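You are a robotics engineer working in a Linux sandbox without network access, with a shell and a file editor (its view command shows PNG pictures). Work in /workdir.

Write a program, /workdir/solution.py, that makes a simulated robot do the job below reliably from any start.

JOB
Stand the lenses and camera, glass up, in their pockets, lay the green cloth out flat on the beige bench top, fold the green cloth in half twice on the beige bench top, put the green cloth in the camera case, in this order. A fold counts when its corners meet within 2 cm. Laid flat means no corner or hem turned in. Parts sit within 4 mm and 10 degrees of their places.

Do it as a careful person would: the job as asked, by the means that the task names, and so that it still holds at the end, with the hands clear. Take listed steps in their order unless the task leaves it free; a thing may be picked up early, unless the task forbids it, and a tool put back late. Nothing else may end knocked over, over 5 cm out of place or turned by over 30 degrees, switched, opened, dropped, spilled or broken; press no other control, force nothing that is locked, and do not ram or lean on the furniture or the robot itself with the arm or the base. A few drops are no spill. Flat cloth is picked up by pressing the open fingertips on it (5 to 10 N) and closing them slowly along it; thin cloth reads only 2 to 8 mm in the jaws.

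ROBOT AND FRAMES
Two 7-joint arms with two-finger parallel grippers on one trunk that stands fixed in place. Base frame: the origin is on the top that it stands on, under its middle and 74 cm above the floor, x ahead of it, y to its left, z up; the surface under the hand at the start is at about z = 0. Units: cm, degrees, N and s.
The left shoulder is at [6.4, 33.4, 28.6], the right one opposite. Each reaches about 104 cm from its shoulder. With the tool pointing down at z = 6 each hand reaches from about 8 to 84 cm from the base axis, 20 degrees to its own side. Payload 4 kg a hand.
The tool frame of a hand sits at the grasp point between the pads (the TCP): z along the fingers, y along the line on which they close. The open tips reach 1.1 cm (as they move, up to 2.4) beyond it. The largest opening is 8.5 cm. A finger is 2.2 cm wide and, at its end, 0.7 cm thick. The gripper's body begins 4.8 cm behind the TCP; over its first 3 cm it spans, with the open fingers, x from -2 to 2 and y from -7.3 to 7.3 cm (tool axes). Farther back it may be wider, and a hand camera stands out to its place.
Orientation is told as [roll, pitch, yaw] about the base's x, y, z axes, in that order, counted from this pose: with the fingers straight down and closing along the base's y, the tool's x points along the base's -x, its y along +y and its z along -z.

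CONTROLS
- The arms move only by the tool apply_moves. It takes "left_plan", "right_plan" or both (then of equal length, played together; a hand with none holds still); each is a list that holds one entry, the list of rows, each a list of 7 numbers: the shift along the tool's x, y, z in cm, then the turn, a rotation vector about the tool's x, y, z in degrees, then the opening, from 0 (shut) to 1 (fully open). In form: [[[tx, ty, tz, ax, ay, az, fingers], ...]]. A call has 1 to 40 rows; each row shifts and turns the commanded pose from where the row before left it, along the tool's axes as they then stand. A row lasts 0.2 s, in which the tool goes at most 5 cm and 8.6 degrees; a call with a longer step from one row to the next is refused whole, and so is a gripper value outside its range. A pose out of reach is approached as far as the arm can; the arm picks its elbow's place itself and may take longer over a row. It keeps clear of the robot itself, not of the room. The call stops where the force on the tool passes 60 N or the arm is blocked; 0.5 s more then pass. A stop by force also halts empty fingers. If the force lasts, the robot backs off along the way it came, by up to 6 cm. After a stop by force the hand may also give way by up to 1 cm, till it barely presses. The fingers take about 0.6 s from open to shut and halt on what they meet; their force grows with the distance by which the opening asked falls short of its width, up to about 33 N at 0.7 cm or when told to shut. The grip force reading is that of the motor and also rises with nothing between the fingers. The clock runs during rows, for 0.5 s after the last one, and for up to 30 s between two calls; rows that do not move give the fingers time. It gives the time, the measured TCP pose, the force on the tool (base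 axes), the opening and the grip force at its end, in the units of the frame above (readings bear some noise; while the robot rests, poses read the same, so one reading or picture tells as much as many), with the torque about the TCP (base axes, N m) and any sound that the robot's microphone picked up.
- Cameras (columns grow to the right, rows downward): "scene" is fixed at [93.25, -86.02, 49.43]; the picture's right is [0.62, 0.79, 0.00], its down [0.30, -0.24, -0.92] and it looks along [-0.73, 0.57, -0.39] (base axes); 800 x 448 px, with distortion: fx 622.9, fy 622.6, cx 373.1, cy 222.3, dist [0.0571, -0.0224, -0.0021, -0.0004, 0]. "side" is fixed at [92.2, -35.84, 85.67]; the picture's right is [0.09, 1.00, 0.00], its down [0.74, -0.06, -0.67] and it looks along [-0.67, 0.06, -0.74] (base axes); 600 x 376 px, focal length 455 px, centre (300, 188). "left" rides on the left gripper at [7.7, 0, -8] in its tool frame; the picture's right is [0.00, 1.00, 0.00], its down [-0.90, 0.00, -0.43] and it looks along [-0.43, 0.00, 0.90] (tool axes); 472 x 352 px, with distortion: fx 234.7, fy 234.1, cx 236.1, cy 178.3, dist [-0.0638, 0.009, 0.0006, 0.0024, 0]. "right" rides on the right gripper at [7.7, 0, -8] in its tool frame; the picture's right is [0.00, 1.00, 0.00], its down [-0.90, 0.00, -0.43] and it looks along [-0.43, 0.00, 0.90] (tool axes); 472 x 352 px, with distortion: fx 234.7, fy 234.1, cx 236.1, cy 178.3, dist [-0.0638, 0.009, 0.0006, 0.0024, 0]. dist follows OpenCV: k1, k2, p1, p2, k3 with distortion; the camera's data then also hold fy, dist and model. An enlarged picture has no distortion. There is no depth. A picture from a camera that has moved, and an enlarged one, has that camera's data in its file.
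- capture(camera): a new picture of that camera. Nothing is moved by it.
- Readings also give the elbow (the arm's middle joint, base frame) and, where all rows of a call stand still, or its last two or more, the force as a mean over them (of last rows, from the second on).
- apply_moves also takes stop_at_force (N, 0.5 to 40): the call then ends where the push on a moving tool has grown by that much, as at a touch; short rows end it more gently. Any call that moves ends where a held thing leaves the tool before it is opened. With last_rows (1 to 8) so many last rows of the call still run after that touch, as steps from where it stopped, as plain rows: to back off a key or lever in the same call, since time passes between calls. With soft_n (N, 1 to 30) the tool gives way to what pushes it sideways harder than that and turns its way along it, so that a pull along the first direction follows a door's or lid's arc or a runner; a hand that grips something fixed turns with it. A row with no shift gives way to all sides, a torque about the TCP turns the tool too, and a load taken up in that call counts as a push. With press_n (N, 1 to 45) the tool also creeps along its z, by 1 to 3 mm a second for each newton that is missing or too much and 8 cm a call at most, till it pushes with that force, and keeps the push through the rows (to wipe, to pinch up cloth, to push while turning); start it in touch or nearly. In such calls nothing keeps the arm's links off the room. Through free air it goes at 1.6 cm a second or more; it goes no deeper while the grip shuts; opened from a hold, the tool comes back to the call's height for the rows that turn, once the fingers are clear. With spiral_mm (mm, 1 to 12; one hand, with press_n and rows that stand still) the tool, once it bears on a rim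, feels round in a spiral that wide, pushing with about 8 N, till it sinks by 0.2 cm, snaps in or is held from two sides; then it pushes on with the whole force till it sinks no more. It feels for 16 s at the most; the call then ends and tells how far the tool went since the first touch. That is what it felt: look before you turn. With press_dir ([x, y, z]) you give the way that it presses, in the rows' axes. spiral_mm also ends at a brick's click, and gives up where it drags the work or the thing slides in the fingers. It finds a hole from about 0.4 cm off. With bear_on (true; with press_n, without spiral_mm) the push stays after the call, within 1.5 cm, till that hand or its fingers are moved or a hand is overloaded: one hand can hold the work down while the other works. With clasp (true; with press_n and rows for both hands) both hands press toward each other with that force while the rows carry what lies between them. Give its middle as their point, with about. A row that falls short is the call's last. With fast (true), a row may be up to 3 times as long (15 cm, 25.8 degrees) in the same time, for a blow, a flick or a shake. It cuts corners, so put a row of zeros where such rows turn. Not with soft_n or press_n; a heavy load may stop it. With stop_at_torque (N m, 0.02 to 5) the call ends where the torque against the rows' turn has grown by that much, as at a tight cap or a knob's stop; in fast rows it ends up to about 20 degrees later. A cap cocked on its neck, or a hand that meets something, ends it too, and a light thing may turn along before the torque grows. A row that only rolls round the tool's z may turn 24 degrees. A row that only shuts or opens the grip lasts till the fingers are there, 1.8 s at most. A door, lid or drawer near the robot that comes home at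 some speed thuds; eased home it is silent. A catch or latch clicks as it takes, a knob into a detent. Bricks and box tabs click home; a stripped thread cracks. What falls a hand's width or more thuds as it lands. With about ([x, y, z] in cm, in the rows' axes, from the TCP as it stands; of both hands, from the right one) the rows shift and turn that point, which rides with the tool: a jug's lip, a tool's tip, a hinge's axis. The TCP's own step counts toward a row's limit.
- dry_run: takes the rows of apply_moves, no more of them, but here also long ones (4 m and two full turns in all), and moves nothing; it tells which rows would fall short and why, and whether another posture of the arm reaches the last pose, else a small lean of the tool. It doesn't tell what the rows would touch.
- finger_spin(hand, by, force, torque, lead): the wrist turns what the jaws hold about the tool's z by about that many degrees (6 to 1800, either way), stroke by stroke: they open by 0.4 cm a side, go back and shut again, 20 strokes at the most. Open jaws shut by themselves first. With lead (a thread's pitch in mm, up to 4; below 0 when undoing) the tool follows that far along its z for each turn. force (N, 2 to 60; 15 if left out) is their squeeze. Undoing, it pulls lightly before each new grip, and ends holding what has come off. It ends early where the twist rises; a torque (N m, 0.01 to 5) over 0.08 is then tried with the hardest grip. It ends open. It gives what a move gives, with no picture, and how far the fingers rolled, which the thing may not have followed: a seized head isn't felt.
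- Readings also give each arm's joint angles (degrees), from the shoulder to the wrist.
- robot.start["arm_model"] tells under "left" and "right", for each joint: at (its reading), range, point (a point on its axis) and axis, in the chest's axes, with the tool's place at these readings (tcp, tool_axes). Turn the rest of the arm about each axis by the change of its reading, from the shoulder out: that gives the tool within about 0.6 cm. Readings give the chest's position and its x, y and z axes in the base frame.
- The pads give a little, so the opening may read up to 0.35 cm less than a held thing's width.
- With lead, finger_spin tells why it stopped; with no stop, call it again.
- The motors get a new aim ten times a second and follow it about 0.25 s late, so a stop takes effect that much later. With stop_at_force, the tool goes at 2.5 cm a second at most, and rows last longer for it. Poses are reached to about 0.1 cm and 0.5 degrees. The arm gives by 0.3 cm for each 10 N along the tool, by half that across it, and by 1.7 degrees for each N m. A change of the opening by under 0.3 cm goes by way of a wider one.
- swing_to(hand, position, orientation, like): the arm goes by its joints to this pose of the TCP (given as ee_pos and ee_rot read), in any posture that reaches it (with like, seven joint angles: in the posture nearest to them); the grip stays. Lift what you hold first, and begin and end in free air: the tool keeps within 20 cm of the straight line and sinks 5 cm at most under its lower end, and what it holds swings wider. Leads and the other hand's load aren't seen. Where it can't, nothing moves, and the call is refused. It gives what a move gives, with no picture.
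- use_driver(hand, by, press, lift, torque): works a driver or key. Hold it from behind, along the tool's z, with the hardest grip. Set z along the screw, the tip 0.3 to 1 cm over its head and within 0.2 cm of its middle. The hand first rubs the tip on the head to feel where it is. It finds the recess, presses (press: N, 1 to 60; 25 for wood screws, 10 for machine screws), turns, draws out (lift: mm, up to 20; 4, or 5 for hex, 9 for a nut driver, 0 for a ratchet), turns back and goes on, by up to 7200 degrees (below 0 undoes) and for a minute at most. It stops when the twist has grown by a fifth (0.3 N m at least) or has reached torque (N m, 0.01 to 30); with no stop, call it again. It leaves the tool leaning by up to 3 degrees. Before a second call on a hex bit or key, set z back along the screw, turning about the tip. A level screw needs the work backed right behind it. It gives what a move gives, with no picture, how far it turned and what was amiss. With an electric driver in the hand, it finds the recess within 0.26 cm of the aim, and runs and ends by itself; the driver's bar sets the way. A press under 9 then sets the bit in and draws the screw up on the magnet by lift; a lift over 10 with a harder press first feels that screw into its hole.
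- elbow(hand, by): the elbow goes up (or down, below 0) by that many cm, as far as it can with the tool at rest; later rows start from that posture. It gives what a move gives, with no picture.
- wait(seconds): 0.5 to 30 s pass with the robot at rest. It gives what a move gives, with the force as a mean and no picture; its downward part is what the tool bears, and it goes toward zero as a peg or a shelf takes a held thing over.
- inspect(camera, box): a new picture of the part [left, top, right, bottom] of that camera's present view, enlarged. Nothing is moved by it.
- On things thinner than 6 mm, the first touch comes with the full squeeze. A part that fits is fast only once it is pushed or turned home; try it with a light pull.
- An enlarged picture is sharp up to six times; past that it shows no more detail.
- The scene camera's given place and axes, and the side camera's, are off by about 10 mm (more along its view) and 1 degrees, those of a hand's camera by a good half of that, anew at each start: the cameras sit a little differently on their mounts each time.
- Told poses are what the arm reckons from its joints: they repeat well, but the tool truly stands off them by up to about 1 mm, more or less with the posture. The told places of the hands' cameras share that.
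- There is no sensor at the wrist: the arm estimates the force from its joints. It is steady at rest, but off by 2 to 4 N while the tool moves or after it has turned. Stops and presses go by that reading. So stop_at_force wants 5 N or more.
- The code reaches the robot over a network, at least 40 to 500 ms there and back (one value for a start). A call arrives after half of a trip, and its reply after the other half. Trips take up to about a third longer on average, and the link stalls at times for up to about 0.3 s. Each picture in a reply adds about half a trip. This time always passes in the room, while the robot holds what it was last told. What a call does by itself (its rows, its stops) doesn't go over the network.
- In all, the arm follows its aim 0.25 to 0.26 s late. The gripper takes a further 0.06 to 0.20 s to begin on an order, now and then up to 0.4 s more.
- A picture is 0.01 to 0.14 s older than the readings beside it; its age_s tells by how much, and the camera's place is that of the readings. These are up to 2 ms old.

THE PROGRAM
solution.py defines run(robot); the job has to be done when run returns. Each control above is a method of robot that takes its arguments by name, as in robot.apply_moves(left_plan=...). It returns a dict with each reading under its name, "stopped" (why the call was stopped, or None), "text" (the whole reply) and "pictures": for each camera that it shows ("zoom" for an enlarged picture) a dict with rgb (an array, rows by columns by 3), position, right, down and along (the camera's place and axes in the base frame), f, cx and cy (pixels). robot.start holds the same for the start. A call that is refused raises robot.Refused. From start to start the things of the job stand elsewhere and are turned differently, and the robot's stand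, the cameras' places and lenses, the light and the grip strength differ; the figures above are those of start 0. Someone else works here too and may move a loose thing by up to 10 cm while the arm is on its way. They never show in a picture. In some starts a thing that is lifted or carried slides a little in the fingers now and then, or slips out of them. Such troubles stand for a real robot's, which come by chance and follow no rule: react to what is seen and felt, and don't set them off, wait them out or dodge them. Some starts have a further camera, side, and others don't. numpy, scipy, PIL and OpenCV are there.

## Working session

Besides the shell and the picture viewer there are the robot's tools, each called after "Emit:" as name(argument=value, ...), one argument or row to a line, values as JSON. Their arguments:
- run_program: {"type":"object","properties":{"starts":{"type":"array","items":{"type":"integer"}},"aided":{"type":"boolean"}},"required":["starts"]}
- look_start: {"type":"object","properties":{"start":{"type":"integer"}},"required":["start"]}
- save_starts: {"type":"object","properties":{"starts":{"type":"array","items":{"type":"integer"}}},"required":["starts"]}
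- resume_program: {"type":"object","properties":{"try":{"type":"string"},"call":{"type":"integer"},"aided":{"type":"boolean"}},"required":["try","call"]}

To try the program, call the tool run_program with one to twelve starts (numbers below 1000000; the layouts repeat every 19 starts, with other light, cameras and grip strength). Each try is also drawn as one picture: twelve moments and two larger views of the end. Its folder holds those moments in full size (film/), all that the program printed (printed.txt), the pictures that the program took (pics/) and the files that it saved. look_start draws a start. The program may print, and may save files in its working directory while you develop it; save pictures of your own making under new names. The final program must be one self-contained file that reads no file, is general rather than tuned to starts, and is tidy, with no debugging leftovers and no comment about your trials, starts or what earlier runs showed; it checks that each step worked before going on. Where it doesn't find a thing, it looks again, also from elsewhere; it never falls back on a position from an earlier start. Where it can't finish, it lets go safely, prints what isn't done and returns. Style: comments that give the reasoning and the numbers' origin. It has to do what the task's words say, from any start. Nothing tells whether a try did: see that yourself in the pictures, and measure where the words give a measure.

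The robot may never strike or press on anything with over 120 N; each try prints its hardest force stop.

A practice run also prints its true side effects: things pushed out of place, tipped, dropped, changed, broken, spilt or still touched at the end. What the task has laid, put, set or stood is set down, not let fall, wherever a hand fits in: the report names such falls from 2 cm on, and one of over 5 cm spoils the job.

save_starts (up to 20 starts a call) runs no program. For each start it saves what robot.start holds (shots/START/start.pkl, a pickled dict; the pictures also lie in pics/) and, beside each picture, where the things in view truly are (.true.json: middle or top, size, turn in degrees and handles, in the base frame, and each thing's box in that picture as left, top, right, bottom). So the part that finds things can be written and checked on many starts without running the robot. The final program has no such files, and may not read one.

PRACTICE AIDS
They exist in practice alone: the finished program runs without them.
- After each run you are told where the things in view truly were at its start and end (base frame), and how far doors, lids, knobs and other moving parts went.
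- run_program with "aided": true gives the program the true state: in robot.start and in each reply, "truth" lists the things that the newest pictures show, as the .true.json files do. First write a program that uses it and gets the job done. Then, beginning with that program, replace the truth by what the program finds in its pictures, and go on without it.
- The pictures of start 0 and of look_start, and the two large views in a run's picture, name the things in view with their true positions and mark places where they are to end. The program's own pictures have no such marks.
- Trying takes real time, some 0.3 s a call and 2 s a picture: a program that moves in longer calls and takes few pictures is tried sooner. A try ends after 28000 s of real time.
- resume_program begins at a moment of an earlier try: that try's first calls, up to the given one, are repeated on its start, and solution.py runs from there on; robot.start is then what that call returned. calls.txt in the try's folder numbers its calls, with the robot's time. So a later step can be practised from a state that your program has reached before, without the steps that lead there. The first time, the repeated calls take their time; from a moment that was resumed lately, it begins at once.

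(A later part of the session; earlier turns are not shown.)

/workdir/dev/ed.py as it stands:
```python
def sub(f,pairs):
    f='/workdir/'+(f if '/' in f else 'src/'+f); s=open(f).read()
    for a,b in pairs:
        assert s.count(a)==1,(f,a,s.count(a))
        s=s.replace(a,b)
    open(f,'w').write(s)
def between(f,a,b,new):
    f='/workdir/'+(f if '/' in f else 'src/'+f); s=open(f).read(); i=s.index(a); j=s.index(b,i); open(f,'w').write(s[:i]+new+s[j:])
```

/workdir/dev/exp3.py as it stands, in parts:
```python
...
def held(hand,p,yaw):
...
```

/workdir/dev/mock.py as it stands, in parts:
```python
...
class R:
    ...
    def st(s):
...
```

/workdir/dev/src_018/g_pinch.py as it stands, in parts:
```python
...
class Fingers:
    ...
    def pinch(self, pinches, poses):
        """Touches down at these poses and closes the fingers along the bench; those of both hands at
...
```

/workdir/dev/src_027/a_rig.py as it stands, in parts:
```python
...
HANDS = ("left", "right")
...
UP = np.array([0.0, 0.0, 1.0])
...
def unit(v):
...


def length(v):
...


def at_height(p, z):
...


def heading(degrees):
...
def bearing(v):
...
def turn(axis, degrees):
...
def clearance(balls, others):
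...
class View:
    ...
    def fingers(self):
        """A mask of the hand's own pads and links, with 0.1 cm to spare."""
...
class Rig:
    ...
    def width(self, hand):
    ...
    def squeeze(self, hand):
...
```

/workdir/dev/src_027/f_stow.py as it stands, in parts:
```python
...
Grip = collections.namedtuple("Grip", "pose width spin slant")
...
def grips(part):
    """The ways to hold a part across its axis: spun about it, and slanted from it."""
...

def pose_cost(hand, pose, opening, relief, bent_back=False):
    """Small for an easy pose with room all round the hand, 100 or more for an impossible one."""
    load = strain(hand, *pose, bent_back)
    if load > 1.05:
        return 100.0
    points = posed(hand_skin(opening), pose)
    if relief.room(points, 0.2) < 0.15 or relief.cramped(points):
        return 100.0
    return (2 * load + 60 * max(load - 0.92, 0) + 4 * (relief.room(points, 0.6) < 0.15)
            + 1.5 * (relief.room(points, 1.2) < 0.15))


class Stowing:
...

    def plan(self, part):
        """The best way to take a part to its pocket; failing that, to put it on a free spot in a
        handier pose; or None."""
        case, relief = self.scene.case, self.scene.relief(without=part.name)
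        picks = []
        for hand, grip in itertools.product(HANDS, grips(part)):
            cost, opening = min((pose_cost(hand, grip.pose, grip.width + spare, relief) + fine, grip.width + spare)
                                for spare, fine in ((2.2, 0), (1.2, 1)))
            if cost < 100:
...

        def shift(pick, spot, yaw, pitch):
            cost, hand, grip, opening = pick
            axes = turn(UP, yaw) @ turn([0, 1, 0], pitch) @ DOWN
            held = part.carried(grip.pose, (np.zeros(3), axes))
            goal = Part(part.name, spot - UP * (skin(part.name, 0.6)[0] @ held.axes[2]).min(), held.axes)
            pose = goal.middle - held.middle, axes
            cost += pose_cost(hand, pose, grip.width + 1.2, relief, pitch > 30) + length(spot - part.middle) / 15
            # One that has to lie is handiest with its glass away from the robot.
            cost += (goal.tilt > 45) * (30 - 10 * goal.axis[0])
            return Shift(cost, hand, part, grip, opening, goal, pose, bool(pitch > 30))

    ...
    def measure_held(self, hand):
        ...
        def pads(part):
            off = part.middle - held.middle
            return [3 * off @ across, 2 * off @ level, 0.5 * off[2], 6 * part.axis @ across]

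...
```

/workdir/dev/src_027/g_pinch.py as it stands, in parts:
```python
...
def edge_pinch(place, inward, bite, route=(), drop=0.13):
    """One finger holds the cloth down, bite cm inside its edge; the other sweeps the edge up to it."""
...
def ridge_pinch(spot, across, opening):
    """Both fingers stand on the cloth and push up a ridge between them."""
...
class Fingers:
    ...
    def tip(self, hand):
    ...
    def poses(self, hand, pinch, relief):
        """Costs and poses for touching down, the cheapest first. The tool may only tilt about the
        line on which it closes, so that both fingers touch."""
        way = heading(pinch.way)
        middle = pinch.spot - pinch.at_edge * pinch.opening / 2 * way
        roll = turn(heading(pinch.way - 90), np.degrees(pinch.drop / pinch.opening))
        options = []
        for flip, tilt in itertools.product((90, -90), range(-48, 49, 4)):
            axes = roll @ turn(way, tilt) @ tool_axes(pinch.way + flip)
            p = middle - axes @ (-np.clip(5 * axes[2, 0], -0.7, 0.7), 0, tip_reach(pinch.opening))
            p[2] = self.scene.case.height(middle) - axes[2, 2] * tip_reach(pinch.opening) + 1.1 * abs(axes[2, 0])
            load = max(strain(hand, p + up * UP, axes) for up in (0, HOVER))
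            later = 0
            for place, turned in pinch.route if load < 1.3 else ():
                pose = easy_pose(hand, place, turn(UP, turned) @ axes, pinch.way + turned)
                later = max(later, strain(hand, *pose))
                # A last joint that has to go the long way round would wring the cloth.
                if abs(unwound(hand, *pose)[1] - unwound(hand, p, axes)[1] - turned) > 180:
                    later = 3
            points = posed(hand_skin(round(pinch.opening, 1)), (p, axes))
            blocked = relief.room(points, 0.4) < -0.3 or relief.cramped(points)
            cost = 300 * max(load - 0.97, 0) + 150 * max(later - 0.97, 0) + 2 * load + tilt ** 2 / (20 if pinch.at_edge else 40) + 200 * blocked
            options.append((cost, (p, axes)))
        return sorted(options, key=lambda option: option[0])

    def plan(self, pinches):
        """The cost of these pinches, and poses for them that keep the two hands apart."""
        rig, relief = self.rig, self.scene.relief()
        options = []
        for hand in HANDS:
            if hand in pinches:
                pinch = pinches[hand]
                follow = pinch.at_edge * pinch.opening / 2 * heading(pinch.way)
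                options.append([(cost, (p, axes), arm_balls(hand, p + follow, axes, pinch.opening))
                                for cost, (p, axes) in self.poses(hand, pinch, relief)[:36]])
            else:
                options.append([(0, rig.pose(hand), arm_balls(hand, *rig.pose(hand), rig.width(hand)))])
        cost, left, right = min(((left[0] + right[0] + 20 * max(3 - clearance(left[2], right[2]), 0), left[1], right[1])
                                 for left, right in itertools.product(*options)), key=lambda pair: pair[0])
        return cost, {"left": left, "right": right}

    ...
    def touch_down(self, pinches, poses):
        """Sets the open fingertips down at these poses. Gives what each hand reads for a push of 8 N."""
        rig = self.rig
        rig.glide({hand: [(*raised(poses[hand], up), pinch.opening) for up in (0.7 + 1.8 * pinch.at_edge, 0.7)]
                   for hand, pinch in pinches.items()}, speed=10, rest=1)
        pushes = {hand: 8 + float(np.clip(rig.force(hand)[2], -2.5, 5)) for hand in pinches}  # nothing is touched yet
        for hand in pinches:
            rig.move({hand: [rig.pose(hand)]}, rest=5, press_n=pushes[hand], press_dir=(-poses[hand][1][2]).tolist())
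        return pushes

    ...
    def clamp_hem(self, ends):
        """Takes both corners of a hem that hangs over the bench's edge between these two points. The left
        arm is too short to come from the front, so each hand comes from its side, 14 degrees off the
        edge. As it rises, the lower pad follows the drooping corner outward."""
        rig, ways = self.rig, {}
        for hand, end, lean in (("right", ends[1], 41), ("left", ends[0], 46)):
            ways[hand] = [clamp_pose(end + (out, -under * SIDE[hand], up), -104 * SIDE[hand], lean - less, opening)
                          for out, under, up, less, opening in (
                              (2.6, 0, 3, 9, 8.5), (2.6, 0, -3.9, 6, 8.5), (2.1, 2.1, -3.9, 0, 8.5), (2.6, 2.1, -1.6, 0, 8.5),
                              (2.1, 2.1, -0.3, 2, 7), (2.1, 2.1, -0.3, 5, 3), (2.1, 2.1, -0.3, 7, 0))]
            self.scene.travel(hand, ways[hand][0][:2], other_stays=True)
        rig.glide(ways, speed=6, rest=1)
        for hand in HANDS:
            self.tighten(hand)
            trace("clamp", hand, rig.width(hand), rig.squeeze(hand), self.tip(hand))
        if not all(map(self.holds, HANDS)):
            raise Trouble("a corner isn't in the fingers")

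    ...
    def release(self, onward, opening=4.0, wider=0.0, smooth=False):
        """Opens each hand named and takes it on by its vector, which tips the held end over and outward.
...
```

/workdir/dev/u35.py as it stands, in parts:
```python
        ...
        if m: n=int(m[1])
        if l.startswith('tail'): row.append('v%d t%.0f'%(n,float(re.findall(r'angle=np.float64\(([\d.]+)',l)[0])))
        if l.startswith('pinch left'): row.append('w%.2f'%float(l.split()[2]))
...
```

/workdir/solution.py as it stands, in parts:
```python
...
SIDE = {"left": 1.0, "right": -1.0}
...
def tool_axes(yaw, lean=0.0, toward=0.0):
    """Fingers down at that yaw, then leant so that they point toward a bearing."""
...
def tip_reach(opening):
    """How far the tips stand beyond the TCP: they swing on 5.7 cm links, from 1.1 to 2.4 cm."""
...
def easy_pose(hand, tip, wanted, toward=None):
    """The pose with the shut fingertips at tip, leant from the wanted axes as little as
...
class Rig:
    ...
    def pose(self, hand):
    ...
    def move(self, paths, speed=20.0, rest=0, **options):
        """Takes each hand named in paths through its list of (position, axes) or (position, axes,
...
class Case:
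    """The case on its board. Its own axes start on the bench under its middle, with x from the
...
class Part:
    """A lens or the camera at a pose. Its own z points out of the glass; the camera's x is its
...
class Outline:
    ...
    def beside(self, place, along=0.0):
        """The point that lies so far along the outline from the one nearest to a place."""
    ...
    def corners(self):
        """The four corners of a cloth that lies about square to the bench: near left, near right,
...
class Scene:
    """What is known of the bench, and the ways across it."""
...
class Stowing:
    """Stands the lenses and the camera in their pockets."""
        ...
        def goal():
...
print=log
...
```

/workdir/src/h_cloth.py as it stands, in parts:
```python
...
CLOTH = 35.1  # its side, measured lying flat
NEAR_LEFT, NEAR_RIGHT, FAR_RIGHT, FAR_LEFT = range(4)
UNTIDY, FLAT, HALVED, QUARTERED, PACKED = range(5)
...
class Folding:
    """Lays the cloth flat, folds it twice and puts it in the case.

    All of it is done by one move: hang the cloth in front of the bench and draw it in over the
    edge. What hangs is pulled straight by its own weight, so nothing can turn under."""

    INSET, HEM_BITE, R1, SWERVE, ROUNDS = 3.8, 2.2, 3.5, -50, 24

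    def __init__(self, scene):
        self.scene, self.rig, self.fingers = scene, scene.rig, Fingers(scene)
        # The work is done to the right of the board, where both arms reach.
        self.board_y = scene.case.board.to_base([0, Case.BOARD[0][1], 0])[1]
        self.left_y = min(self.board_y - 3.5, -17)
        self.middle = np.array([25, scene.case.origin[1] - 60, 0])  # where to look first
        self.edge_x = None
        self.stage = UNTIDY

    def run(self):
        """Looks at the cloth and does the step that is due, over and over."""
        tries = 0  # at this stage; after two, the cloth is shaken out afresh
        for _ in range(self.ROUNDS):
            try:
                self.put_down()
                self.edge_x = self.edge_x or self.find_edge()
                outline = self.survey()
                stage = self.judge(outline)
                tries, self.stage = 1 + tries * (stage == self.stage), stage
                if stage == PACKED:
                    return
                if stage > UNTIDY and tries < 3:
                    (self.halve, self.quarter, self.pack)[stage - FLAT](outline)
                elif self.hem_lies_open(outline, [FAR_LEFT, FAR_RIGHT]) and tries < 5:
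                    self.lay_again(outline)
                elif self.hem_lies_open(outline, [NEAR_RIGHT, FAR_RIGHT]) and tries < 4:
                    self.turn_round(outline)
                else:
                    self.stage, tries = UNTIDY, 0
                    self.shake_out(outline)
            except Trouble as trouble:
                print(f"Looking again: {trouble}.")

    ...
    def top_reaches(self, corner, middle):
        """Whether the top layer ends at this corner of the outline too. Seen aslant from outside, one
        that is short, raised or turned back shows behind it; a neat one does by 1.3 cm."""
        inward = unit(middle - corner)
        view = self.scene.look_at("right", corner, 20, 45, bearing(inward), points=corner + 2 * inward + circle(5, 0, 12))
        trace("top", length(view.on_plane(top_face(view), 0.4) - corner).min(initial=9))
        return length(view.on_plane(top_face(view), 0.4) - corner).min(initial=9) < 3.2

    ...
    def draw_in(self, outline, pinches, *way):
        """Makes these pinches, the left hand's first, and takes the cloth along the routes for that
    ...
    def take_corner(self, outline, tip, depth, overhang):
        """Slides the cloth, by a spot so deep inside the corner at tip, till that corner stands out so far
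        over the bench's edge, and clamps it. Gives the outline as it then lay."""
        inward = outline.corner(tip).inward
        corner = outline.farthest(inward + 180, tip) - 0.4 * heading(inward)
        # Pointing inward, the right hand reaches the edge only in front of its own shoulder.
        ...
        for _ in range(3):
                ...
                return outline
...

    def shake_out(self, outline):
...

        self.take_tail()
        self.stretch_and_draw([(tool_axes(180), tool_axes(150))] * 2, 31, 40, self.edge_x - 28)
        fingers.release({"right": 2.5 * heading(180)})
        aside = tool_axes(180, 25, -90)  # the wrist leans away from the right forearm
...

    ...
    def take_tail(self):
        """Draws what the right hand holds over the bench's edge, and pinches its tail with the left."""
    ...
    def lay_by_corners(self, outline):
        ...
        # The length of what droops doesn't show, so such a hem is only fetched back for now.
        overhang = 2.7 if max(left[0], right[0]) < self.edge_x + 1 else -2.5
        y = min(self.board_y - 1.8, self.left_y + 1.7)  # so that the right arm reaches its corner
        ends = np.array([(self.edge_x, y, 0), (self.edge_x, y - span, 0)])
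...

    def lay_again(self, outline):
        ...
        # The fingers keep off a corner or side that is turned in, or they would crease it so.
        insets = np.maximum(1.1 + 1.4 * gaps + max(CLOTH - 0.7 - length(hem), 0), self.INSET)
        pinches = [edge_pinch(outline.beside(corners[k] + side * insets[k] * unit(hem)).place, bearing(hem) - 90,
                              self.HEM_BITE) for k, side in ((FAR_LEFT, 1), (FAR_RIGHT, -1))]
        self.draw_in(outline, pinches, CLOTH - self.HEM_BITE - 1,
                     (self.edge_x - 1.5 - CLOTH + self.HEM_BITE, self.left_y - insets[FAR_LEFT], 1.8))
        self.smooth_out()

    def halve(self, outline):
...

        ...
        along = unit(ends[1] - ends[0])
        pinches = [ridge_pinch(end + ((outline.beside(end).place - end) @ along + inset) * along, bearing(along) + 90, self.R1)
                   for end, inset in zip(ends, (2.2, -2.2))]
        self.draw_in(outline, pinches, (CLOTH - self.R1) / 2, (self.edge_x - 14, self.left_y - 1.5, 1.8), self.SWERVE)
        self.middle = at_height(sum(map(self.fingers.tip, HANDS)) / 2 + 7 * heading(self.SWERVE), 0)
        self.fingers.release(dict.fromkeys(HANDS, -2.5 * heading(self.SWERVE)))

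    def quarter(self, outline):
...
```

View /workdir/dev/m.png

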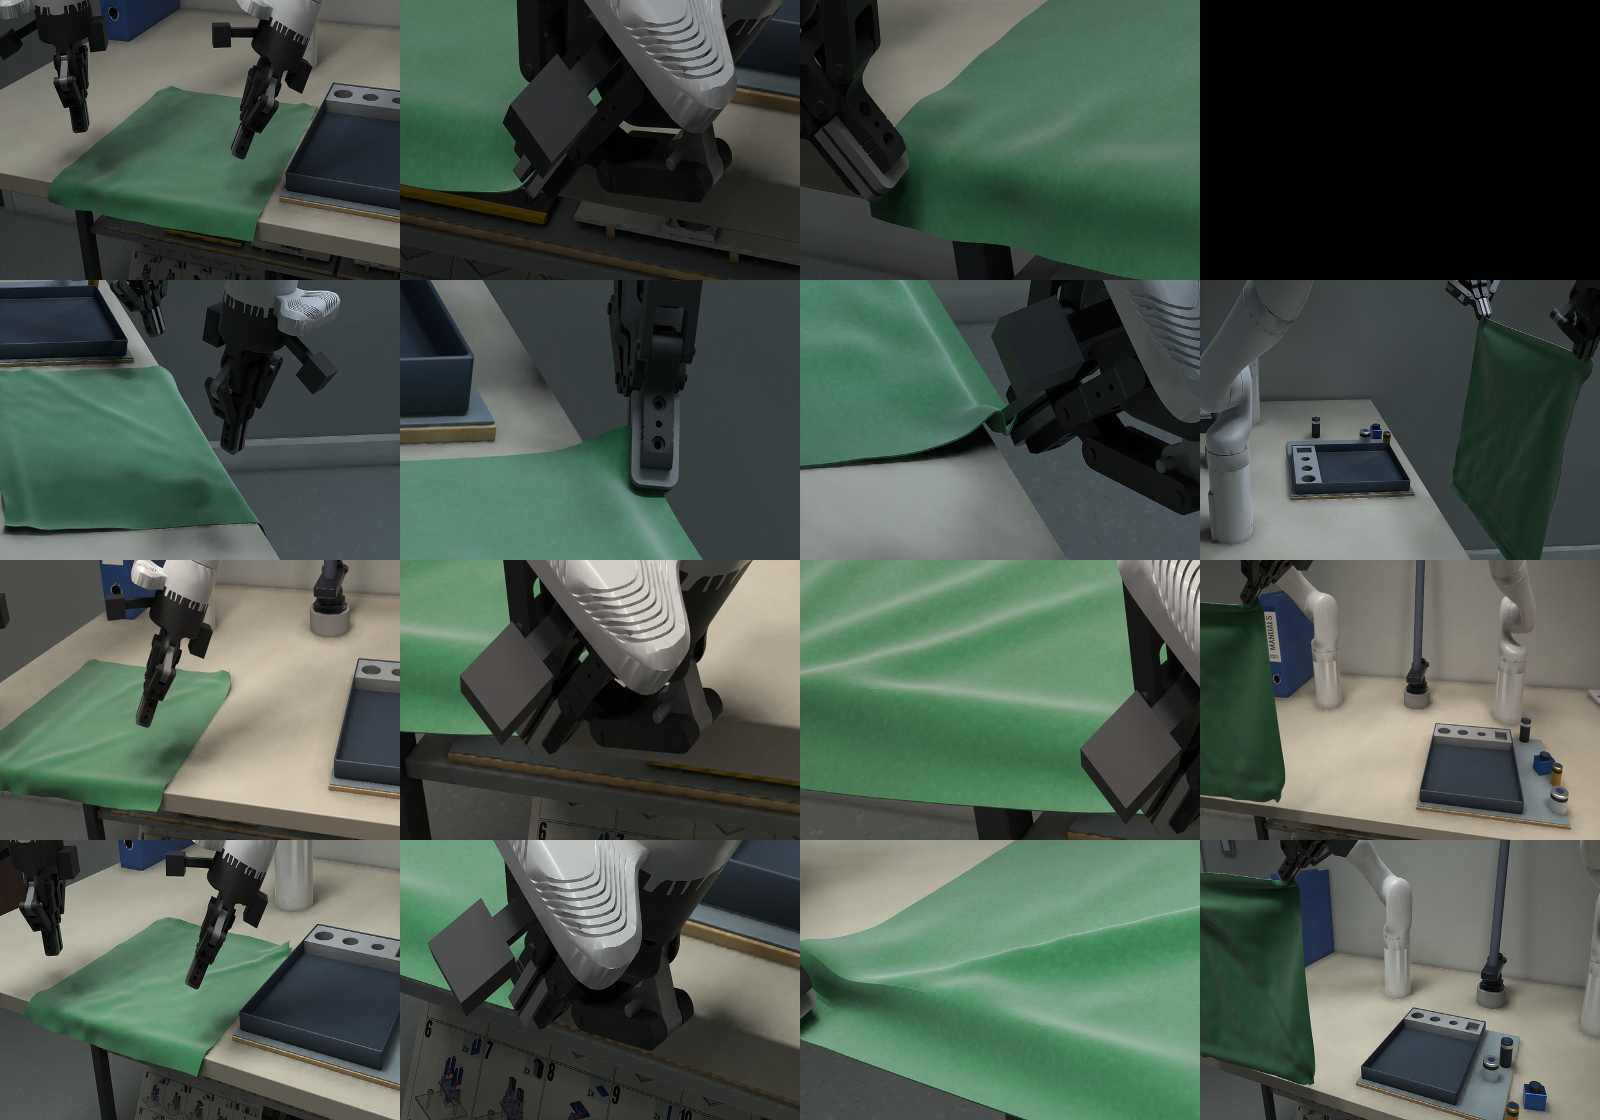

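```bash
cd /workdir/runs; for s in $(seq 186 197); do grep -v "zoom\|view\|elbow" 027_start$s/log.txt | grep -B6 "^SURVEY lay" | grep -E "w0\.[0-9]+ g[0-9][0-9] |^CLOTH.* 0\.[89][0-9]* $|^CLOTH.* 1.0[0-9]* $" | sed -E "s/el\[[^]]*\] j-?[0-9]+//g; s/^/$s /" | cut -c1-150; done; sed -n '/SURVEY heap/,/SURVEY shake/p' 027_start191/log.txt | grep "^tail\|^apex\|^beyond\|^pinch" | sed 's/np.float64//g; s/array//g' | cut -c1-120;  python3 ../dev/u35.py 027 2>&1 | cut -c1-220
```

```text
186    #110 262s/1550 apply l [ 23.3  -25.42   3.86] F[ 0. -4. -1.] w0.16 g24  r [ 22.71 -57.02   3.9 ] F[ 1.  4. -1.] w0.16 g24  
186 CLOTH [[56.9, -26.0, 0.1], [54.5, -60.5, 0.4], [19.0, -58.3, 0.1], [21.5, -23.2, 0.1]] 0.7 0.99 
188    #104 244s/1150 apply l [ 23.24 -25.61   3.99] F[ 0. -2.  0.] w0.15 g31  r [ 23.04 -57.93   3.96] F[2. 0. 2.] w0.15 g31  
188 CLOTH [[56.7, -28.0, 1.4], [54.7, -61.5, 0.4], [19.2, -59.0, 0.1], [22.1, -23.7, 0.2]] 1.4 0.99 
188    #122 283s/1323 apply l [ 23.32 -27.25   3.92] F[ 1. -1.  1.] w0.15 g28  r [ 23.19 -55.64   4.24] F[-0.  1.  0.] w0.15 g26  
188 CLOTH [[18.4, -25.6, 0.1], [19.9, -58.3, 1.8], [54.9, -59.9, 0.1], [54.1, -24.3, 0.1]] 1.8 0.98 
189    #109 276s/1288 apply l [ 23.43 -17.95   4.16] F[-1. -3. -1.] w0.15 g40  r [ 23.07 -49.97   3.84] F[2. 6. 4.] w0.15 g39  
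189 CLOTH [[53.5, -16.0, 0.5], [54.0, -50.4, 0.1], [18.2, -50.8, 0.1], [18.0, -15.8, 0.2]] 1.2 0.99 
190    #104 244s/1137 apply l [ 23.32 -25.67   4.03] F[-2. -1.  1.] w0.15 g24  r [ 22.75 -57.29   4.01] F[ 2.  3. -1.] w0.15 g24  
190 CLOTH [[55.4, -24.0, 0.1], [55.9, -58.8, 0.1], [20.3, -58.9, 0.1], [20.4, -23.4, 0.1]] 0.8 0.98 
192    #102 244s/1153 apply l [ 23.17 -25.57   4.15] F[ 2. -7. -2.] w0.15 g34  r [ 22.63 -57.36   3.98] F[3. 8. 3.] w0.15 g34  
192 CLOTH [[55.0, -25.8, 0.1], [54.6, -60.1, 0.2], [19.0, -59.4, 0.1], [19.6, -24.2, 0.1]] 0.8 0.98 
193    #120 278s/1239 apply l [ 23.23 -18.02   4.13] F[-2. -7. -1.] w0.16 g30  r [ 22.77 -49.85   3.73] F[ 0.  6. -1.] w0.16 g30  
193 CLOTH [[55.3, -51.1, 1.1], [20.2, -51.3, 0.2], [20.6, -16.2, 0.3], [56.1, -16.5, 0.1]] 1.1 1.0 
194    #112 264s/1317 apply r [ 26.04 -54.43   5.43] F[-2. -0.  2.] w0.16 g37  
195    #103 238s/1091 apply l [ 23.36 -25.47   3.86] F[-3. -5.  0.] w0.17 g31  r [ 22.65 -58.04   4.  ] F[2. 5. 1.] w0.17 g31  
195 CLOTH [[57.2, -27.7, 0.6], [21.8, -24.5, 0.3], [18.3, -59.4, 0.1], [53.8, -62.8, 0.1]] 0.6 0.99 
196    #109 278s/1377 apply l [ 23.47 -25.66   3.93] F[ 2. -5.  1.] w0.16 g36  r [ 22.9  -57.91   3.85] F[0. 6. 4.] w0.16 g36  
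196 CLOTH [[55.6, -29.1, 0.9], [50.5, -63.4, 0.4], [15.4, -58.2, 0.1], [20.4, -24.2, 0.1]] 1.1 0.98 
197    #107 253s/1182 apply l [ 23.46 -17.93   4.07] F[-1. -5. -2.] w0.16 g20  r [ 22.74 -49.73   4.09] F[-0.  3.  0.] w0.16 g20  
197 CLOTH [[54.0, -20.7, 0.1], [50.1, -54.3, 0.3], [23.5, -50.8, 0.2], [25.0, -16.3, 1.2]] 1.5 0.88 
197    #133 308s/1447 apply l [ 23.6  -17.94   3.76] F[-2. -4. -1.] w0.16 g20  r [ 22.81 -49.42   3.94] F[0. 3. 0.] w0.16 g20  
197 CLOTH [[21.1, -16.7, 0.5], [21.8, -50.7, 1.1], [56.4, -52.1, 0.1], [56.8, -17.2, 0.6]] 1.2 0.99 
pinch right 0.14 40.2 [ 33.58 -65.07   0.95]
tail Tip(place=([ 59.92, -39.4 ,   0.  ]), inward=(159.4055045183785), angle=(111.64784737400419))
tail Tip(place=([ 58.66, -42.41,   0.  ]), inward=(169.1446361652), angle=(86.2750957301806))
tail Tip(place=([ 53.34, -43.03,   0.  ]), inward=(169.13528125459217), angle=(85.44956080521249))
pinch left 0.14 40.2 [ 50.95 -42.97   0.76]
apex Tip(place=([ 52.81, -42.45,   0.  ]), inward=(193.60623697199298), angle=(108.8405186185135)) 23.79570015951607
beyond 3.174635218088376 1.7292853546134594
27 186 1st v18 t113 v19 t106 v20 t105 w0.08 w0.20 S40.2 v22 a109 d27 x52 b3.2 c0.16 S29.6 => 0 0.95 [0.36 0.37 0.04 0.2 ] [35.73 35.23 35.13 31.77] wav 0.71
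27 187 1st v18 t76 v19 t78 w0.16 S39.9 v21 a111 d27 x53 b3.1 c0.16 S32.5 => 1 1.0 [0.52 0.84 0.32 0.29] [35.67 35.89 34.95 35.79] wav 0.61
27 188 1st v17 t93 v18 t94 w0.03 w0.19 S39.8 v20 a110 d26 x51 b3.4 c0.15 S29.7 => 0 0.94 [0.32 0.94 0.26 0.3 ] [32.88 36.02 35.45 33.81] wav 1.08
27 189 1st v18 t110 v19 t84 v20 t85 v21 t85 w0.15 S40.0 v23 a101 d23 x52 b3.0 c0.15 S29.6 => 0 0.94 [0.69 0.4 0.1 0.26] [29.63 35.83 35.59 33.88] wav 2.06
27 190 1st v17 t99 v18 t97 w0.03 w0.19 S39.9 v20 a100 d28 x53 b3.5 c0.15 S30.5 => 1 0.98 [0.98 0.44 0.05 0.26] [35.51 35.26 35.23 35.38] wav 0.70
27 191 1st v18 t112 v19 t86 v20 t85 w0.14 S39.9 v22 a109 d24 x53 b3.2 c0.14 S28.3 => 0 0.76 [2.12 0.13 0.31 0.1 ] [32.57 31.1 33.6 28.58] wav 2.37
27 191     v28 t83 w0.14 S39.6 v30 a113 d27 x50 b4.3 c0.14 S32.5 => 0 0.91 [0.06 0.53 0.19 0.3 ] [32.65 36.07 35.6 32.48] wav 1.27
27 192 1st v17 t95 v18 t91 v19 t88 w0.15 S39.7 v21 a97 d27 x55 b2.6 c0.15 S32.2 => 0 0.96 [1.78 0.24 0.16 0.22] [35.08 35.22 35.34 34.92] wav 1.22
27 193 1st v17 t96 v18 t97 w0.13 w0.16 S39.9 v20 a109 d24 x51 b3.6 c0.16 S27.0 => 0 0.87 [0.8 0.59 0.19 0.25] [30.89 35.83 30.92 35.45] wav 0.58
27 194 1st v17 t96 v18 t95 w0.07 w0.16 S39.8 v20 a108 d25 x51 b4.1 c0.21 S27.3 => 0 0.88 [0.1 1.88 0.13 0.3 ] [30.86 35.45 32.21 34.65] wav 1.27
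27 194     v33 t99 w0.16 S35.8 v35 a100 d26 x57 b3.4 c0.16 S32.4 => 1 0.99 [0.76 0.35 0.23 0.05] [35.54 35.53 35.34 35.08] wav 0.50
27 195 1st v18 t104 v19 t100 w0.17 S39.9 v21 a103 d24 x52 b2.6 c0.17 S30.5 => 0 0.95 [0.11 0.12 0.18 0.43] [32.68 35.95 35.62 33.52] wav 0.97
27 196 1st v18 t105 v19 t93 v20 t97 w0.12 w0.16 S39.8 v22 a110 d24 x51 b3.3 c0.16 S27.7 => 0 0.91 [0.97 0.86 0.31 0.43] [29.74 36.28 35.64 33.78] wav 1.20
27 197 1st v17 t94 v18 t93 w0.00 w0.20 S39.8 v20 a109 d27 x53 b3.1 c0.16 S32.2 => 0 0.97 [1.56 0.13 0.3 0.03] [34.83 35.58 35.04 35.08] wav 1.03
```

```bash
cd /workdir/dev; cat > e3.py <<'EOF'
from ed import *
sub('g_pinch.py',[('''(2.6, 0, -3.9, 6, 8.5), (2.1, 2.1, -3.9, 0, 8.5), (2.6, 2.1, -1.6, 0, 8.5),
                              (2.1, 2.1, -0.3, 2, 7), (2.1, 2.1, -0.3, 5, 3), (2.1, 2.1, -0.3, 7, 0))]''',
'''(2.2, 0, -3.9, 6, 8.5), (1.85, 2.1, -3.9, 0, 8.5),
                              (2.2, 2.1, -1.6, 0, 8.5), (2, 2.1, -0.3, 2, 7), (2, 2.1, -0.3, 5, 3),
                              (2, 2.1, -0.3, 7, 0))]'''),
('''        for hand in pinches:
            trace("pinch", hand, self.rig.width(hand), self.rig.squeeze(hand), self.tip(hand))
''','''        trace("pinch", *[f"{hand} {rig.width(hand)} {rig.squeeze(hand)} {self.tip(hand)}" for hand in pinches])
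'''),
('''        edge. As it rises, the lower pad follows the drooping corner outward."""''',
'''        edge so that its knuckles clear the bench. The lower pad, 2.2 cm wide, passes 0.7 cm before the
        bench and under the corner, which droops by 1 to 2.5 cm, and follows it outward as it lifts it."""'''),
('''            cost = 300 * max(load - 0.97, 0) + 150 * max(later - 0.97, 0) + 2 * load + tilt ** 2 / (20 if pinch.at_edge else 40) + 200 * blocked
''','''            cost = (300 * max(load - 0.97, 0) + 150 * max(later - 0.97, 0) + 2 * load
                    + tilt ** 2 / (20 if pinch.at_edge else 40) + 200 * blocked)
'''),
('''        cost, left, right = min(((left[0] + right[0] + 20 * max(3 - clearance(left[2], right[2]), 0), left[1], right[1])
                                 for left, right in itertools.product(*options)), key=lambda pair: pair[0])
''','''        pairs = [(left[0] + right[0] + 20 * max(3 - clearance(left[2], right[2]), 0), left[1], right[1])
                 for left, right in itertools.product(*options)]
        cost, left, right = min(pairs, key=lambda pair: pair[0])
'''),
])
sub('h_cloth.py',[
('''        overhang = 2.7 if max(left[0], right[0]) < self.edge_x + 1 else -2.5
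''','''        droops = min(left[0], right[0]) > self.edge_x - 0.5 or max(left[0], right[0]) > self.edge_x + 1
        overhang = -3.5 if droops else 2.55  # a pad's width and a little; any longer, it hangs straight down
'''),
('''    INSET, HEM_BITE, R1, SWERVE, ROUNDS = 3.8, 2.2, 3.5, -50, 24

''','''    ROUNDS = 18  # five make the whole job; that leaves room to begin again twice over

'''),
('''        insets = np.maximum(1.1 + 1.4 * gaps + max(CLOTH - 0.7 - length(hem), 0), self.INSET)
        pinches = [edge_pinch(outline.beside(corners[k] + side * insets[k] * unit(hem)).place, bearing(hem) - 90,
                              self.HEM_BITE) for k, side in ((FAR_LEFT, 1), (FAR_RIGHT, -1))]
        self.draw_in(outline, pinches, CLOTH - self.HEM_BITE - 1,
                     (self.edge_x - 1.5 - CLOTH + self.HEM_BITE, self.left_y - insets[FAR_LEFT], 1.8))
''','''        insets, bite = np.maximum(1.1 + 1.4 * gaps + max(CLOTH - 0.7 - length(hem), 0), 3.8), 2.2
        pinches = [edge_pinch(outline.beside(corners[k] + side * insets[k] * unit(hem)).place, bearing(hem) - 90, bite)
                   for k, side in ((FAR_LEFT, 1), (FAR_RIGHT, -1))]
        self.draw_in(outline, pinches, CLOTH - bite - 1,
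                     (self.edge_x - 1.5 - CLOTH + bite, self.left_y - insets[FAR_LEFT], 1.8))
'''),
('''        pinches = [ridge_pinch(end + ((outline.beside(end).place - end) @ along + inset) * along, bearing(along) + 90, self.R1)
                   for end, inset in zip(ends, (2.2, -2.2))]
        self.draw_in(outline, pinches, (CLOTH - self.R1) / 2, (self.edge_x - 14, self.left_y - 1.5, 1.8), self.SWERVE)
        self.middle = at_height(sum(map(self.fingers.tip, HANDS)) / 2 + 7 * heading(self.SWERVE), 0)
        self.fingers.release(dict.fromkeys(HANDS, -2.5 * heading(self.SWERVE)))
''','''        opening, swerve = 3.5, -50  # the swerve leaves a pair of corners pointing at the edge, for the next fold
        pinches = [ridge_pinch(end + ((outline.beside(end).place - end) @ along + inset) * along,
                               bearing(along) + 90, opening) for end, inset in zip(ends, (2.2, -2.2))]
        self.draw_in(outline, pinches, (CLOTH - opening) / 2, (self.edge_x - 14, self.left_y - 1.5, 1.8), swerve)
        self.middle = at_height(sum(map(self.fingers.tip, HANDS)) / 2 + 7 * heading(swerve), 0)
        self.fingers.release(dict.fromkeys(HANDS, -2.5 * heading(swerve)))
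'''),
('''        over the bench's edge, and clamps it. Gives the outline as it then lay."""''',
'''        over the bench's edge, and clamps it. Gives the outline as it then lay. The pads get all but
        1.4 cm of the overhang, so several layers, whose corners may differ by 1 cm, need that much more."""'''),
('''                if stage == PACKED:
''','''                print(f"The cloth is {('untidy', 'flat', 'folded once', 'folded twice', 'in the case')[stage]}.")
                if stage == PACKED:
'''),
('a neat one does by 1.3 cm."""','a neat one does by 1 to 3 cm."""'),
('''        self.left_y = min(self.board_y - 3.5, -17)
''','''        self.left_y = min(self.board_y - 3.5, -17)  # where the cloth's left hem is laid
'''),
('''        self.take_tail()
        self.stretch''','''        self.take_tail()
        # Drawn in by 28 cm, the lowest point has just come onto the bench.
        self.stretch'''),
])
s=open('/workdir/src/a_rig.py').read()
open('/workdir/src/a_rig.py','w').write('''"""Packs a camera kit: stands three lenses and a camera in their pockets, lays the green cloth out
flat, folds it in half twice and puts it in the case.

Everything is found with the two hand cameras, which are first calibrated on the case's foam. Both
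halves of the job are loops that look, do the step that is due and look again, so a thing that was
moved or has slipped is simply found anew. Lengths are in cm, angles in degrees, forces in N, and
places in the base frame unless said otherwise. Near, far, left and right are as the robot sees them.
"""
'''+s)
EOF
python3 e3.py; cat > final.sh <<'EOF'
#!/bin/sh
cd /workdir; cat src/*.py | grep -v '^ *trace(' > solution.py; python3 -c "compile(open('solution.py').read(),'s','exec')"; grep -n "trace" solution.py; wc -l solution.py; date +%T
EOF
chmod +x final.sh; sed -i 's/log(.VARIANT.,KEY,Folding.INSET)/log("VARIANT",KEY)/' exp19.py; ./b.sh 19; ./mk.sh "-9 2" "21 8" | cut -c1-170 | grep -v "^top\|^BELOW\|^CLAMP"; ./final.sh; awk 'length>120{print FILENAME": "FNR": "length}' ../solution.py; python3 -m pyflakes ../solution.py
cat > u45.py <<'EOF'
from dv import *
trace=print
class R: pass
sc=Scene(R()); sc.case=Case(36.5,-9,0); st=Stowing(sc)
for name,p,yaw in (('silver lens',(37.05,-0.55,3.1),-90),('silver lens',(31,-0.55,3.1),0),('silver lens',(33,0.3,3.1),180),('black lens',(31.5,0.6,2.75),180),('gold lens',(29.5,-5,2.45),90),('gold lens',(35,-5,2.45),180),('blue camera',(33,-3,2.8),160),('silver lens',(30.2,-10,3.1),90),('black lens',(29.8,-6,2.75),90)):
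    part=Part(name,p,turn(UP,yaw)@turn([0,1,0],90)@turn(UP,90)); sc.parts={name:part}; s=st.plan(part)
    print(name,p,yaw,s and (round(s.cost),s.hand,s.grip.slant,s.goal.middle,round(s.goal.tilt)))
EOF
python3 u45.py
```

```text
18:01:46
SURVEY heap -> 0
The cloth is untidy.
  ! 42 ['shake_out', 'smooth_out', 'rel', 'release'] {'left': ((1.11), ([ 17., -26.,   3.]), ([ 80.,  45.,   0., 103.,  18.,   7.,  37.]))} gap 2.6 room 0.2 
  ! 43 ['survey', 'make_room', 'travel', 'glide'] {'left': ((1.09), ([ 17., -25.,  11.]), ([ 80.,  36.,   0., 103.,  10.,  13.,  45.]))} gap 2.6 room 8.0 
SURVEY shake_out -> 0
The cloth is untidy.
  ! 52 ['clamp_hem', 'clamp_hem', 'travel', 'glide'] {'right': ((1.06), ([ 59., -55.,   6.]), ([ -33.,   69.,    0.,   42.,  -21.,   94., -129.]))} gap 16.8 room 7.5 
  ! 54 ['lay_by_corners', 'clamp_hem', 'clamp_hem', 'glide'] {'right': ((1.06), ([ 59., -55.,   6.]), ([ -33.,   69.,    0.,   42.,  -21.,   94., -129.]))} gap 20.5 room 
SURVEY lay_again -> 1
The cloth is flat.
SURVEY halve -> 2
The cloth is folded once.
SURVEY quarter -> 3
The cloth is folded twice.
SURVEY pack -> 0

SURVEY heap -> 0
The cloth is untidy.
SURVEY shake_out -> 0
The cloth is untidy.
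  ! 52 ['clamp_hem', 'clamp_hem', 'travel', 'glide'] {'right': ((1.07), ([ 59., -47.,   6.]), ([ -28.,   63.,    0.,   56.,  -23.,   84., -131.]))} gap 16.4 room 7.5 
  ! 54 ['lay_by_corners', 'clamp_hem', 'clamp_hem', 'glide'] {'right': ((1.07), ([ 59., -47.,   6.]), ([ -28.,   63.,    0.,   56.,  -23.,   84., -131.]))} gap 20.5 room 
SURVEY lay_again -> 1
The cloth is flat.
SURVEY halve -> 2
The cloth is folded once.
SURVEY quarter -> 3
The cloth is folded twice.
  ! 107 ['f', 'pack', 'rel', 'release'] {'right': ((1.03), ([31., 29., 11.]), ([ 75.,  68.,   0.,  29.,  15.,  90., -31.]))} gap 4.1 room 1.2 
  ! 109 ['see', 'look_at', 'travel', 'glide'] {'right': ((1.03), ([32., 28., 13.]), ([ 74.,  61.,   0.,  41.,  16.,  83., -41.]))} gap 4.1 room 6.5 
SURVEY pack -> 0

2173 solution.py
18:02:07
../solution.py: 1032: 121
../solution.py: 1715: 121
../solution.py: 1842: 122
../solution.py: 2033: 129
../solution.py: 2087: 121
../solution.py: 2138: 123
../solution.py: 2172: 125
silver lens (37.05, -0.55, 3.1) -90 (10, 'left', 50, array([45.5, -9. ,  3.2]), 0)
silver lens (31, -0.55, 3.1) 0 (16, 'left', 50, array([ 39.5, -12. ,   3.2]), 0)
silver lens (33, 0.3, 3.1) 180 (13, 'right', 56, array([42.5, 15. ,  1.9]), 0)
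black lens (31.5, 0.6, 2.75) 180 (14, 'right', 62, array([42.5, 18. ,  2.7]), 0)
gold lens (29.5, -5, 2.45) 90 None
gold lens (35, -5, 2.45) 180 (11, 'left', 56, array([ 42.5, -12. ,   3.4]), 0)
blue camera (33, -3, 2.8) 160 (14, 'right', 56, array([45.5,  9. ,  2.9]), 0)
silver lens (30.2, -10, 3.1) 90 None
black lens (29.8, -6, 2.75) 90 None
python3.13: No module named pyflakes
```

```bash
cd /workdir/dev; cat > e3.py <<'EOF'
from ed import *
sub('f_stow.py',[('''def pose_cost(''','''def end_grips(part):
    """The ways to hold a lying part end to end: a last resort, if it has rolled against a wall."""
    for flip, aside in itertools.product((90, -90), (0.45, -0.45)) if abs(part.tilt - 90) < 20 else ():
        axes = tool_axes(bearing(part.axis) + flip)
        yield Grip((part.middle + axes @ (aside, 0, 0.7 - tip_reach(part.height)), axes), part.height, 0, 90)


def pose_cost('''),
('6 * part.axis @ across]','6 * (part.axis - held.axis) @ across]'),
])
between('f_stow.py','    def plan(self, part):','        def shift(pick','''    def picks(self, part, ways, relief):
        """Cost, hand, grip and opening for those of these grips that can be made, the cheapest first."""
        picks = []
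        for hand, grip in itertools.product(HANDS, ways):
            cost, opening = min((pose_cost(hand, grip.pose, grip.width + spare, relief) + fine, grip.width + spare)
                                for spare, fine in ((2.2, 0), (1.2, 1)))
            if cost < 100:
                cost += abs(grip.slant) / 8 + 4 * self.failures[part.name, hand, grip.slant]
                picks.append((cost, hand, grip, opening))
        return sorted(picks, key=lambda pick: pick[0])

    def plan(self, part):
        """The best way to take a part to its pocket; failing that, to put it on a free spot in a
        handier pose; or None."""
        case, relief = self.scene.case, self.scene.relief(without=part.name)
        picks = self.picks(part, grips(part), relief) or self.picks(part, end_grips(part), relief)

''')
EOF
python3 e3.py; python3 u45.py; ./final.sh; awk 'length>120{print FNR": "$0}' ../solution.py; python3 - <<'EOF'
import ast,collections,builtins
t=ast.parse(open('/workdir/solution.py').read())
for f in ast.walk(t):
    if isinstance(f,ast.FunctionDef):
        st={n.id for n in ast.walk(f) if isinstance(n,ast.Name) and isinstance(n.ctx,ast.Store)}|{a.arg for a in f.args.args}
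        ld={n.id for n in ast.walk(f) if isinstance(n,ast.Name) and isinstance(n.ctx,ast.Load)}
        if st-ld-{'_','self'}: print(f.name,st-ld-{'_','self'})
used={n.id for n in ast.walk(t) if isinstance(n,ast.Name) and isinstance(n.ctx,ast.Load)}|{n.attr for n in ast.walk(t) if isinstance(n,ast.Attribute) and isinstance(n.ctx,ast.Load)}
defs={n.name for n in ast.walk(t) if isinstance(n,(ast.FunctionDef,ast.ClassDef))}|{n.id for n in ast.walk(t) if isinstance(n,ast.Name) and isinstance(n.ctx,ast.Store)}|{n.attr for n in ast.walk(t) if isinstance(n,ast.Attribute) and isinstance(n.ctx,ast.Store)}
print('unused',defs-used)
args={a.arg for a in ast.walk(t) if isinstance(a,ast.arg)}
print('undefined',{n.id for n in ast.walk(t) if isinstance(n,ast.Name)}-defs-args-set(dir(builtins)))
EOF
```

```text
silver lens (37.05, -0.55, 3.1) -90 (10, 'left', 50, array([45.5, -9. ,  3.2]), 0)
silver lens (31, -0.55, 3.1) 0 (16, 'left', 50, array([ 39.5, -12. ,   3.2]), 0)
silver lens (33, 0.3, 3.1) 180 (13, 'right', 56, array([42.5, 15. ,  1.9]), 0)
black lens (31.5, 0.6, 2.75) 180 (14, 'right', 62, array([42.5, 18. ,  2.7]), 0)
gold lens (29.5, -5, 2.45) 90 (40, 'left', 90, array([36.5 , -3.  ,  2.45]), 90)
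gold lens (35, -5, 2.45) 180 (11, 'left', 56, array([ 42.5, -12. ,   3.4]), 0)
blue camera (33, -3, 2.8) 160 (14, 'right', 56, array([45.5,  9. ,  2.9]), 0)
silver lens (30.2, -10, 3.1) 90 (34, 'left', 90, array([36.5 , -6.  ,  3.09]), 90)
black lens (29.8, -6, 2.75) 90 (36, 'left', 90, array([36.5 , -3.  ,  2.74]), 90)
2184 solution.py
18:02:40
1032:         corners = np.array([self.corner(self.farthest(self.slant + diagonal)).place for diagonal in (135, 225, 315, 45)])
1726:             steps = [(1, low - 0.3), (1.4, 0.2), (2, 0.2), (2, 8)] if smooth else [(1, low + up) for up in (0.3, 1.5, 6)]
1853:         view = self.scene.look_at("right", corner, 20, 45, bearing(inward), points=corner + 2 * inward + circle(5, 0, 12))
2044:                                    (tool_axes(45, 25, -135), tool_axes(135, 25, 135))], CLOTH - 2, span - 4, self.edge_x - CLOTH)
2098:                 "right": [(place, tool_axes(90 + trail / 2, 25, 90 + trail), trail) for place, trail in routes["right"]]}
2149:                 rig.move({hand: [(*easy_pose(hand, fingers.tip(hand) + (0, SIDE[hand] * aside, 6), rig.pose(hand)[1]), 4.0)
2183:     undone += ["laying the cloth flat", "the first fold", "the second fold", "putting the cloth in the case"][folding.stage:]
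unused {'_', '__init__'}
undefined {'ndimage', 'refusal', 'contextlib', 'collections', 'cv2', 'np', 'Rotation', 'itertools', 'trouble', 'functools'}
```

```bash
cd /workdir/dev; cat > e3.py <<'EOF'
from ed import *
sub('d_clothsee.py',[('.place for diagonal in (135','.place\n                            for diagonal in (135')])
sub('g_pinch.py',[('''            steps = [(1, low - 0.3), (1.4, 0.2), (2, 0.2), (2, 8)] if smooth else [(1, low + up) for up in (0.3, 1.5, 6)]
''','''            steps = ([(1, low - 0.3), (1.4, 0.2), (2, 0.2), (2, 8)] if smooth else
                     [(1, low + up) for up in (0.3, 1.5, 6)])
''')])
sub('h_cloth.py',[('bearing(inward), points=corner','bearing(inward),\n                                  points=corner'),
('tool_axes(135, 25, 135))], CLOTH','tool_axes(135, 25, 135))],\n                                  CLOTH'),
('90 + trail), trail) for place','90 + trail), trail)\n                          for place'),
('''                rig.move({hand: [(*easy_pose(hand, fingers.tip(hand) + (0, SIDE[hand] * aside, 6), rig.pose(hand)[1]), 4.0)
                                 for aside in (0, 10)]})
''','''                places = [fingers.tip(hand) + (0, SIDE[hand] * aside, 6) for aside in (0, 10)]
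                rig.move({hand: [(*easy_pose(hand, place, rig.pose(hand)[1]), 4.0) for place in places]})
''')])
sub('i_main.py',[('''    undone += ["laying the cloth flat", "the first fold", "the second fold", "putting the cloth in the case"][folding.stage:]
''','''    undone += ["laying the cloth flat", "the first fold", "the second fold",
               "putting the cloth in the case"][folding.stage:]
''')])
EOF
python3 e3.py; ./b.sh 19; ./mk.sh "-9 2" "21 8" | grep "SURVEY\|EXC\|Error" | tr '\n' ';'; ./final.sh; cp -r ../src src_028; cp ../solution.py final_028.py
```

```text
18:02:52
SURVEY heap -> 0;SURVEY shake_out -> 0;SURVEY lay_again -> 1;SURVEY halve -> 2;SURVEY quarter -> 3;SURVEY pack -> 0;SURVEY heap -> 0;SURVEY shake_out -> 0;SURVEY lay_again -> 1;SURVEY halve -> 2;SURVEY quarter -> 3;SURVEY pack -> 0;2190 solution.py
18:03:13
```

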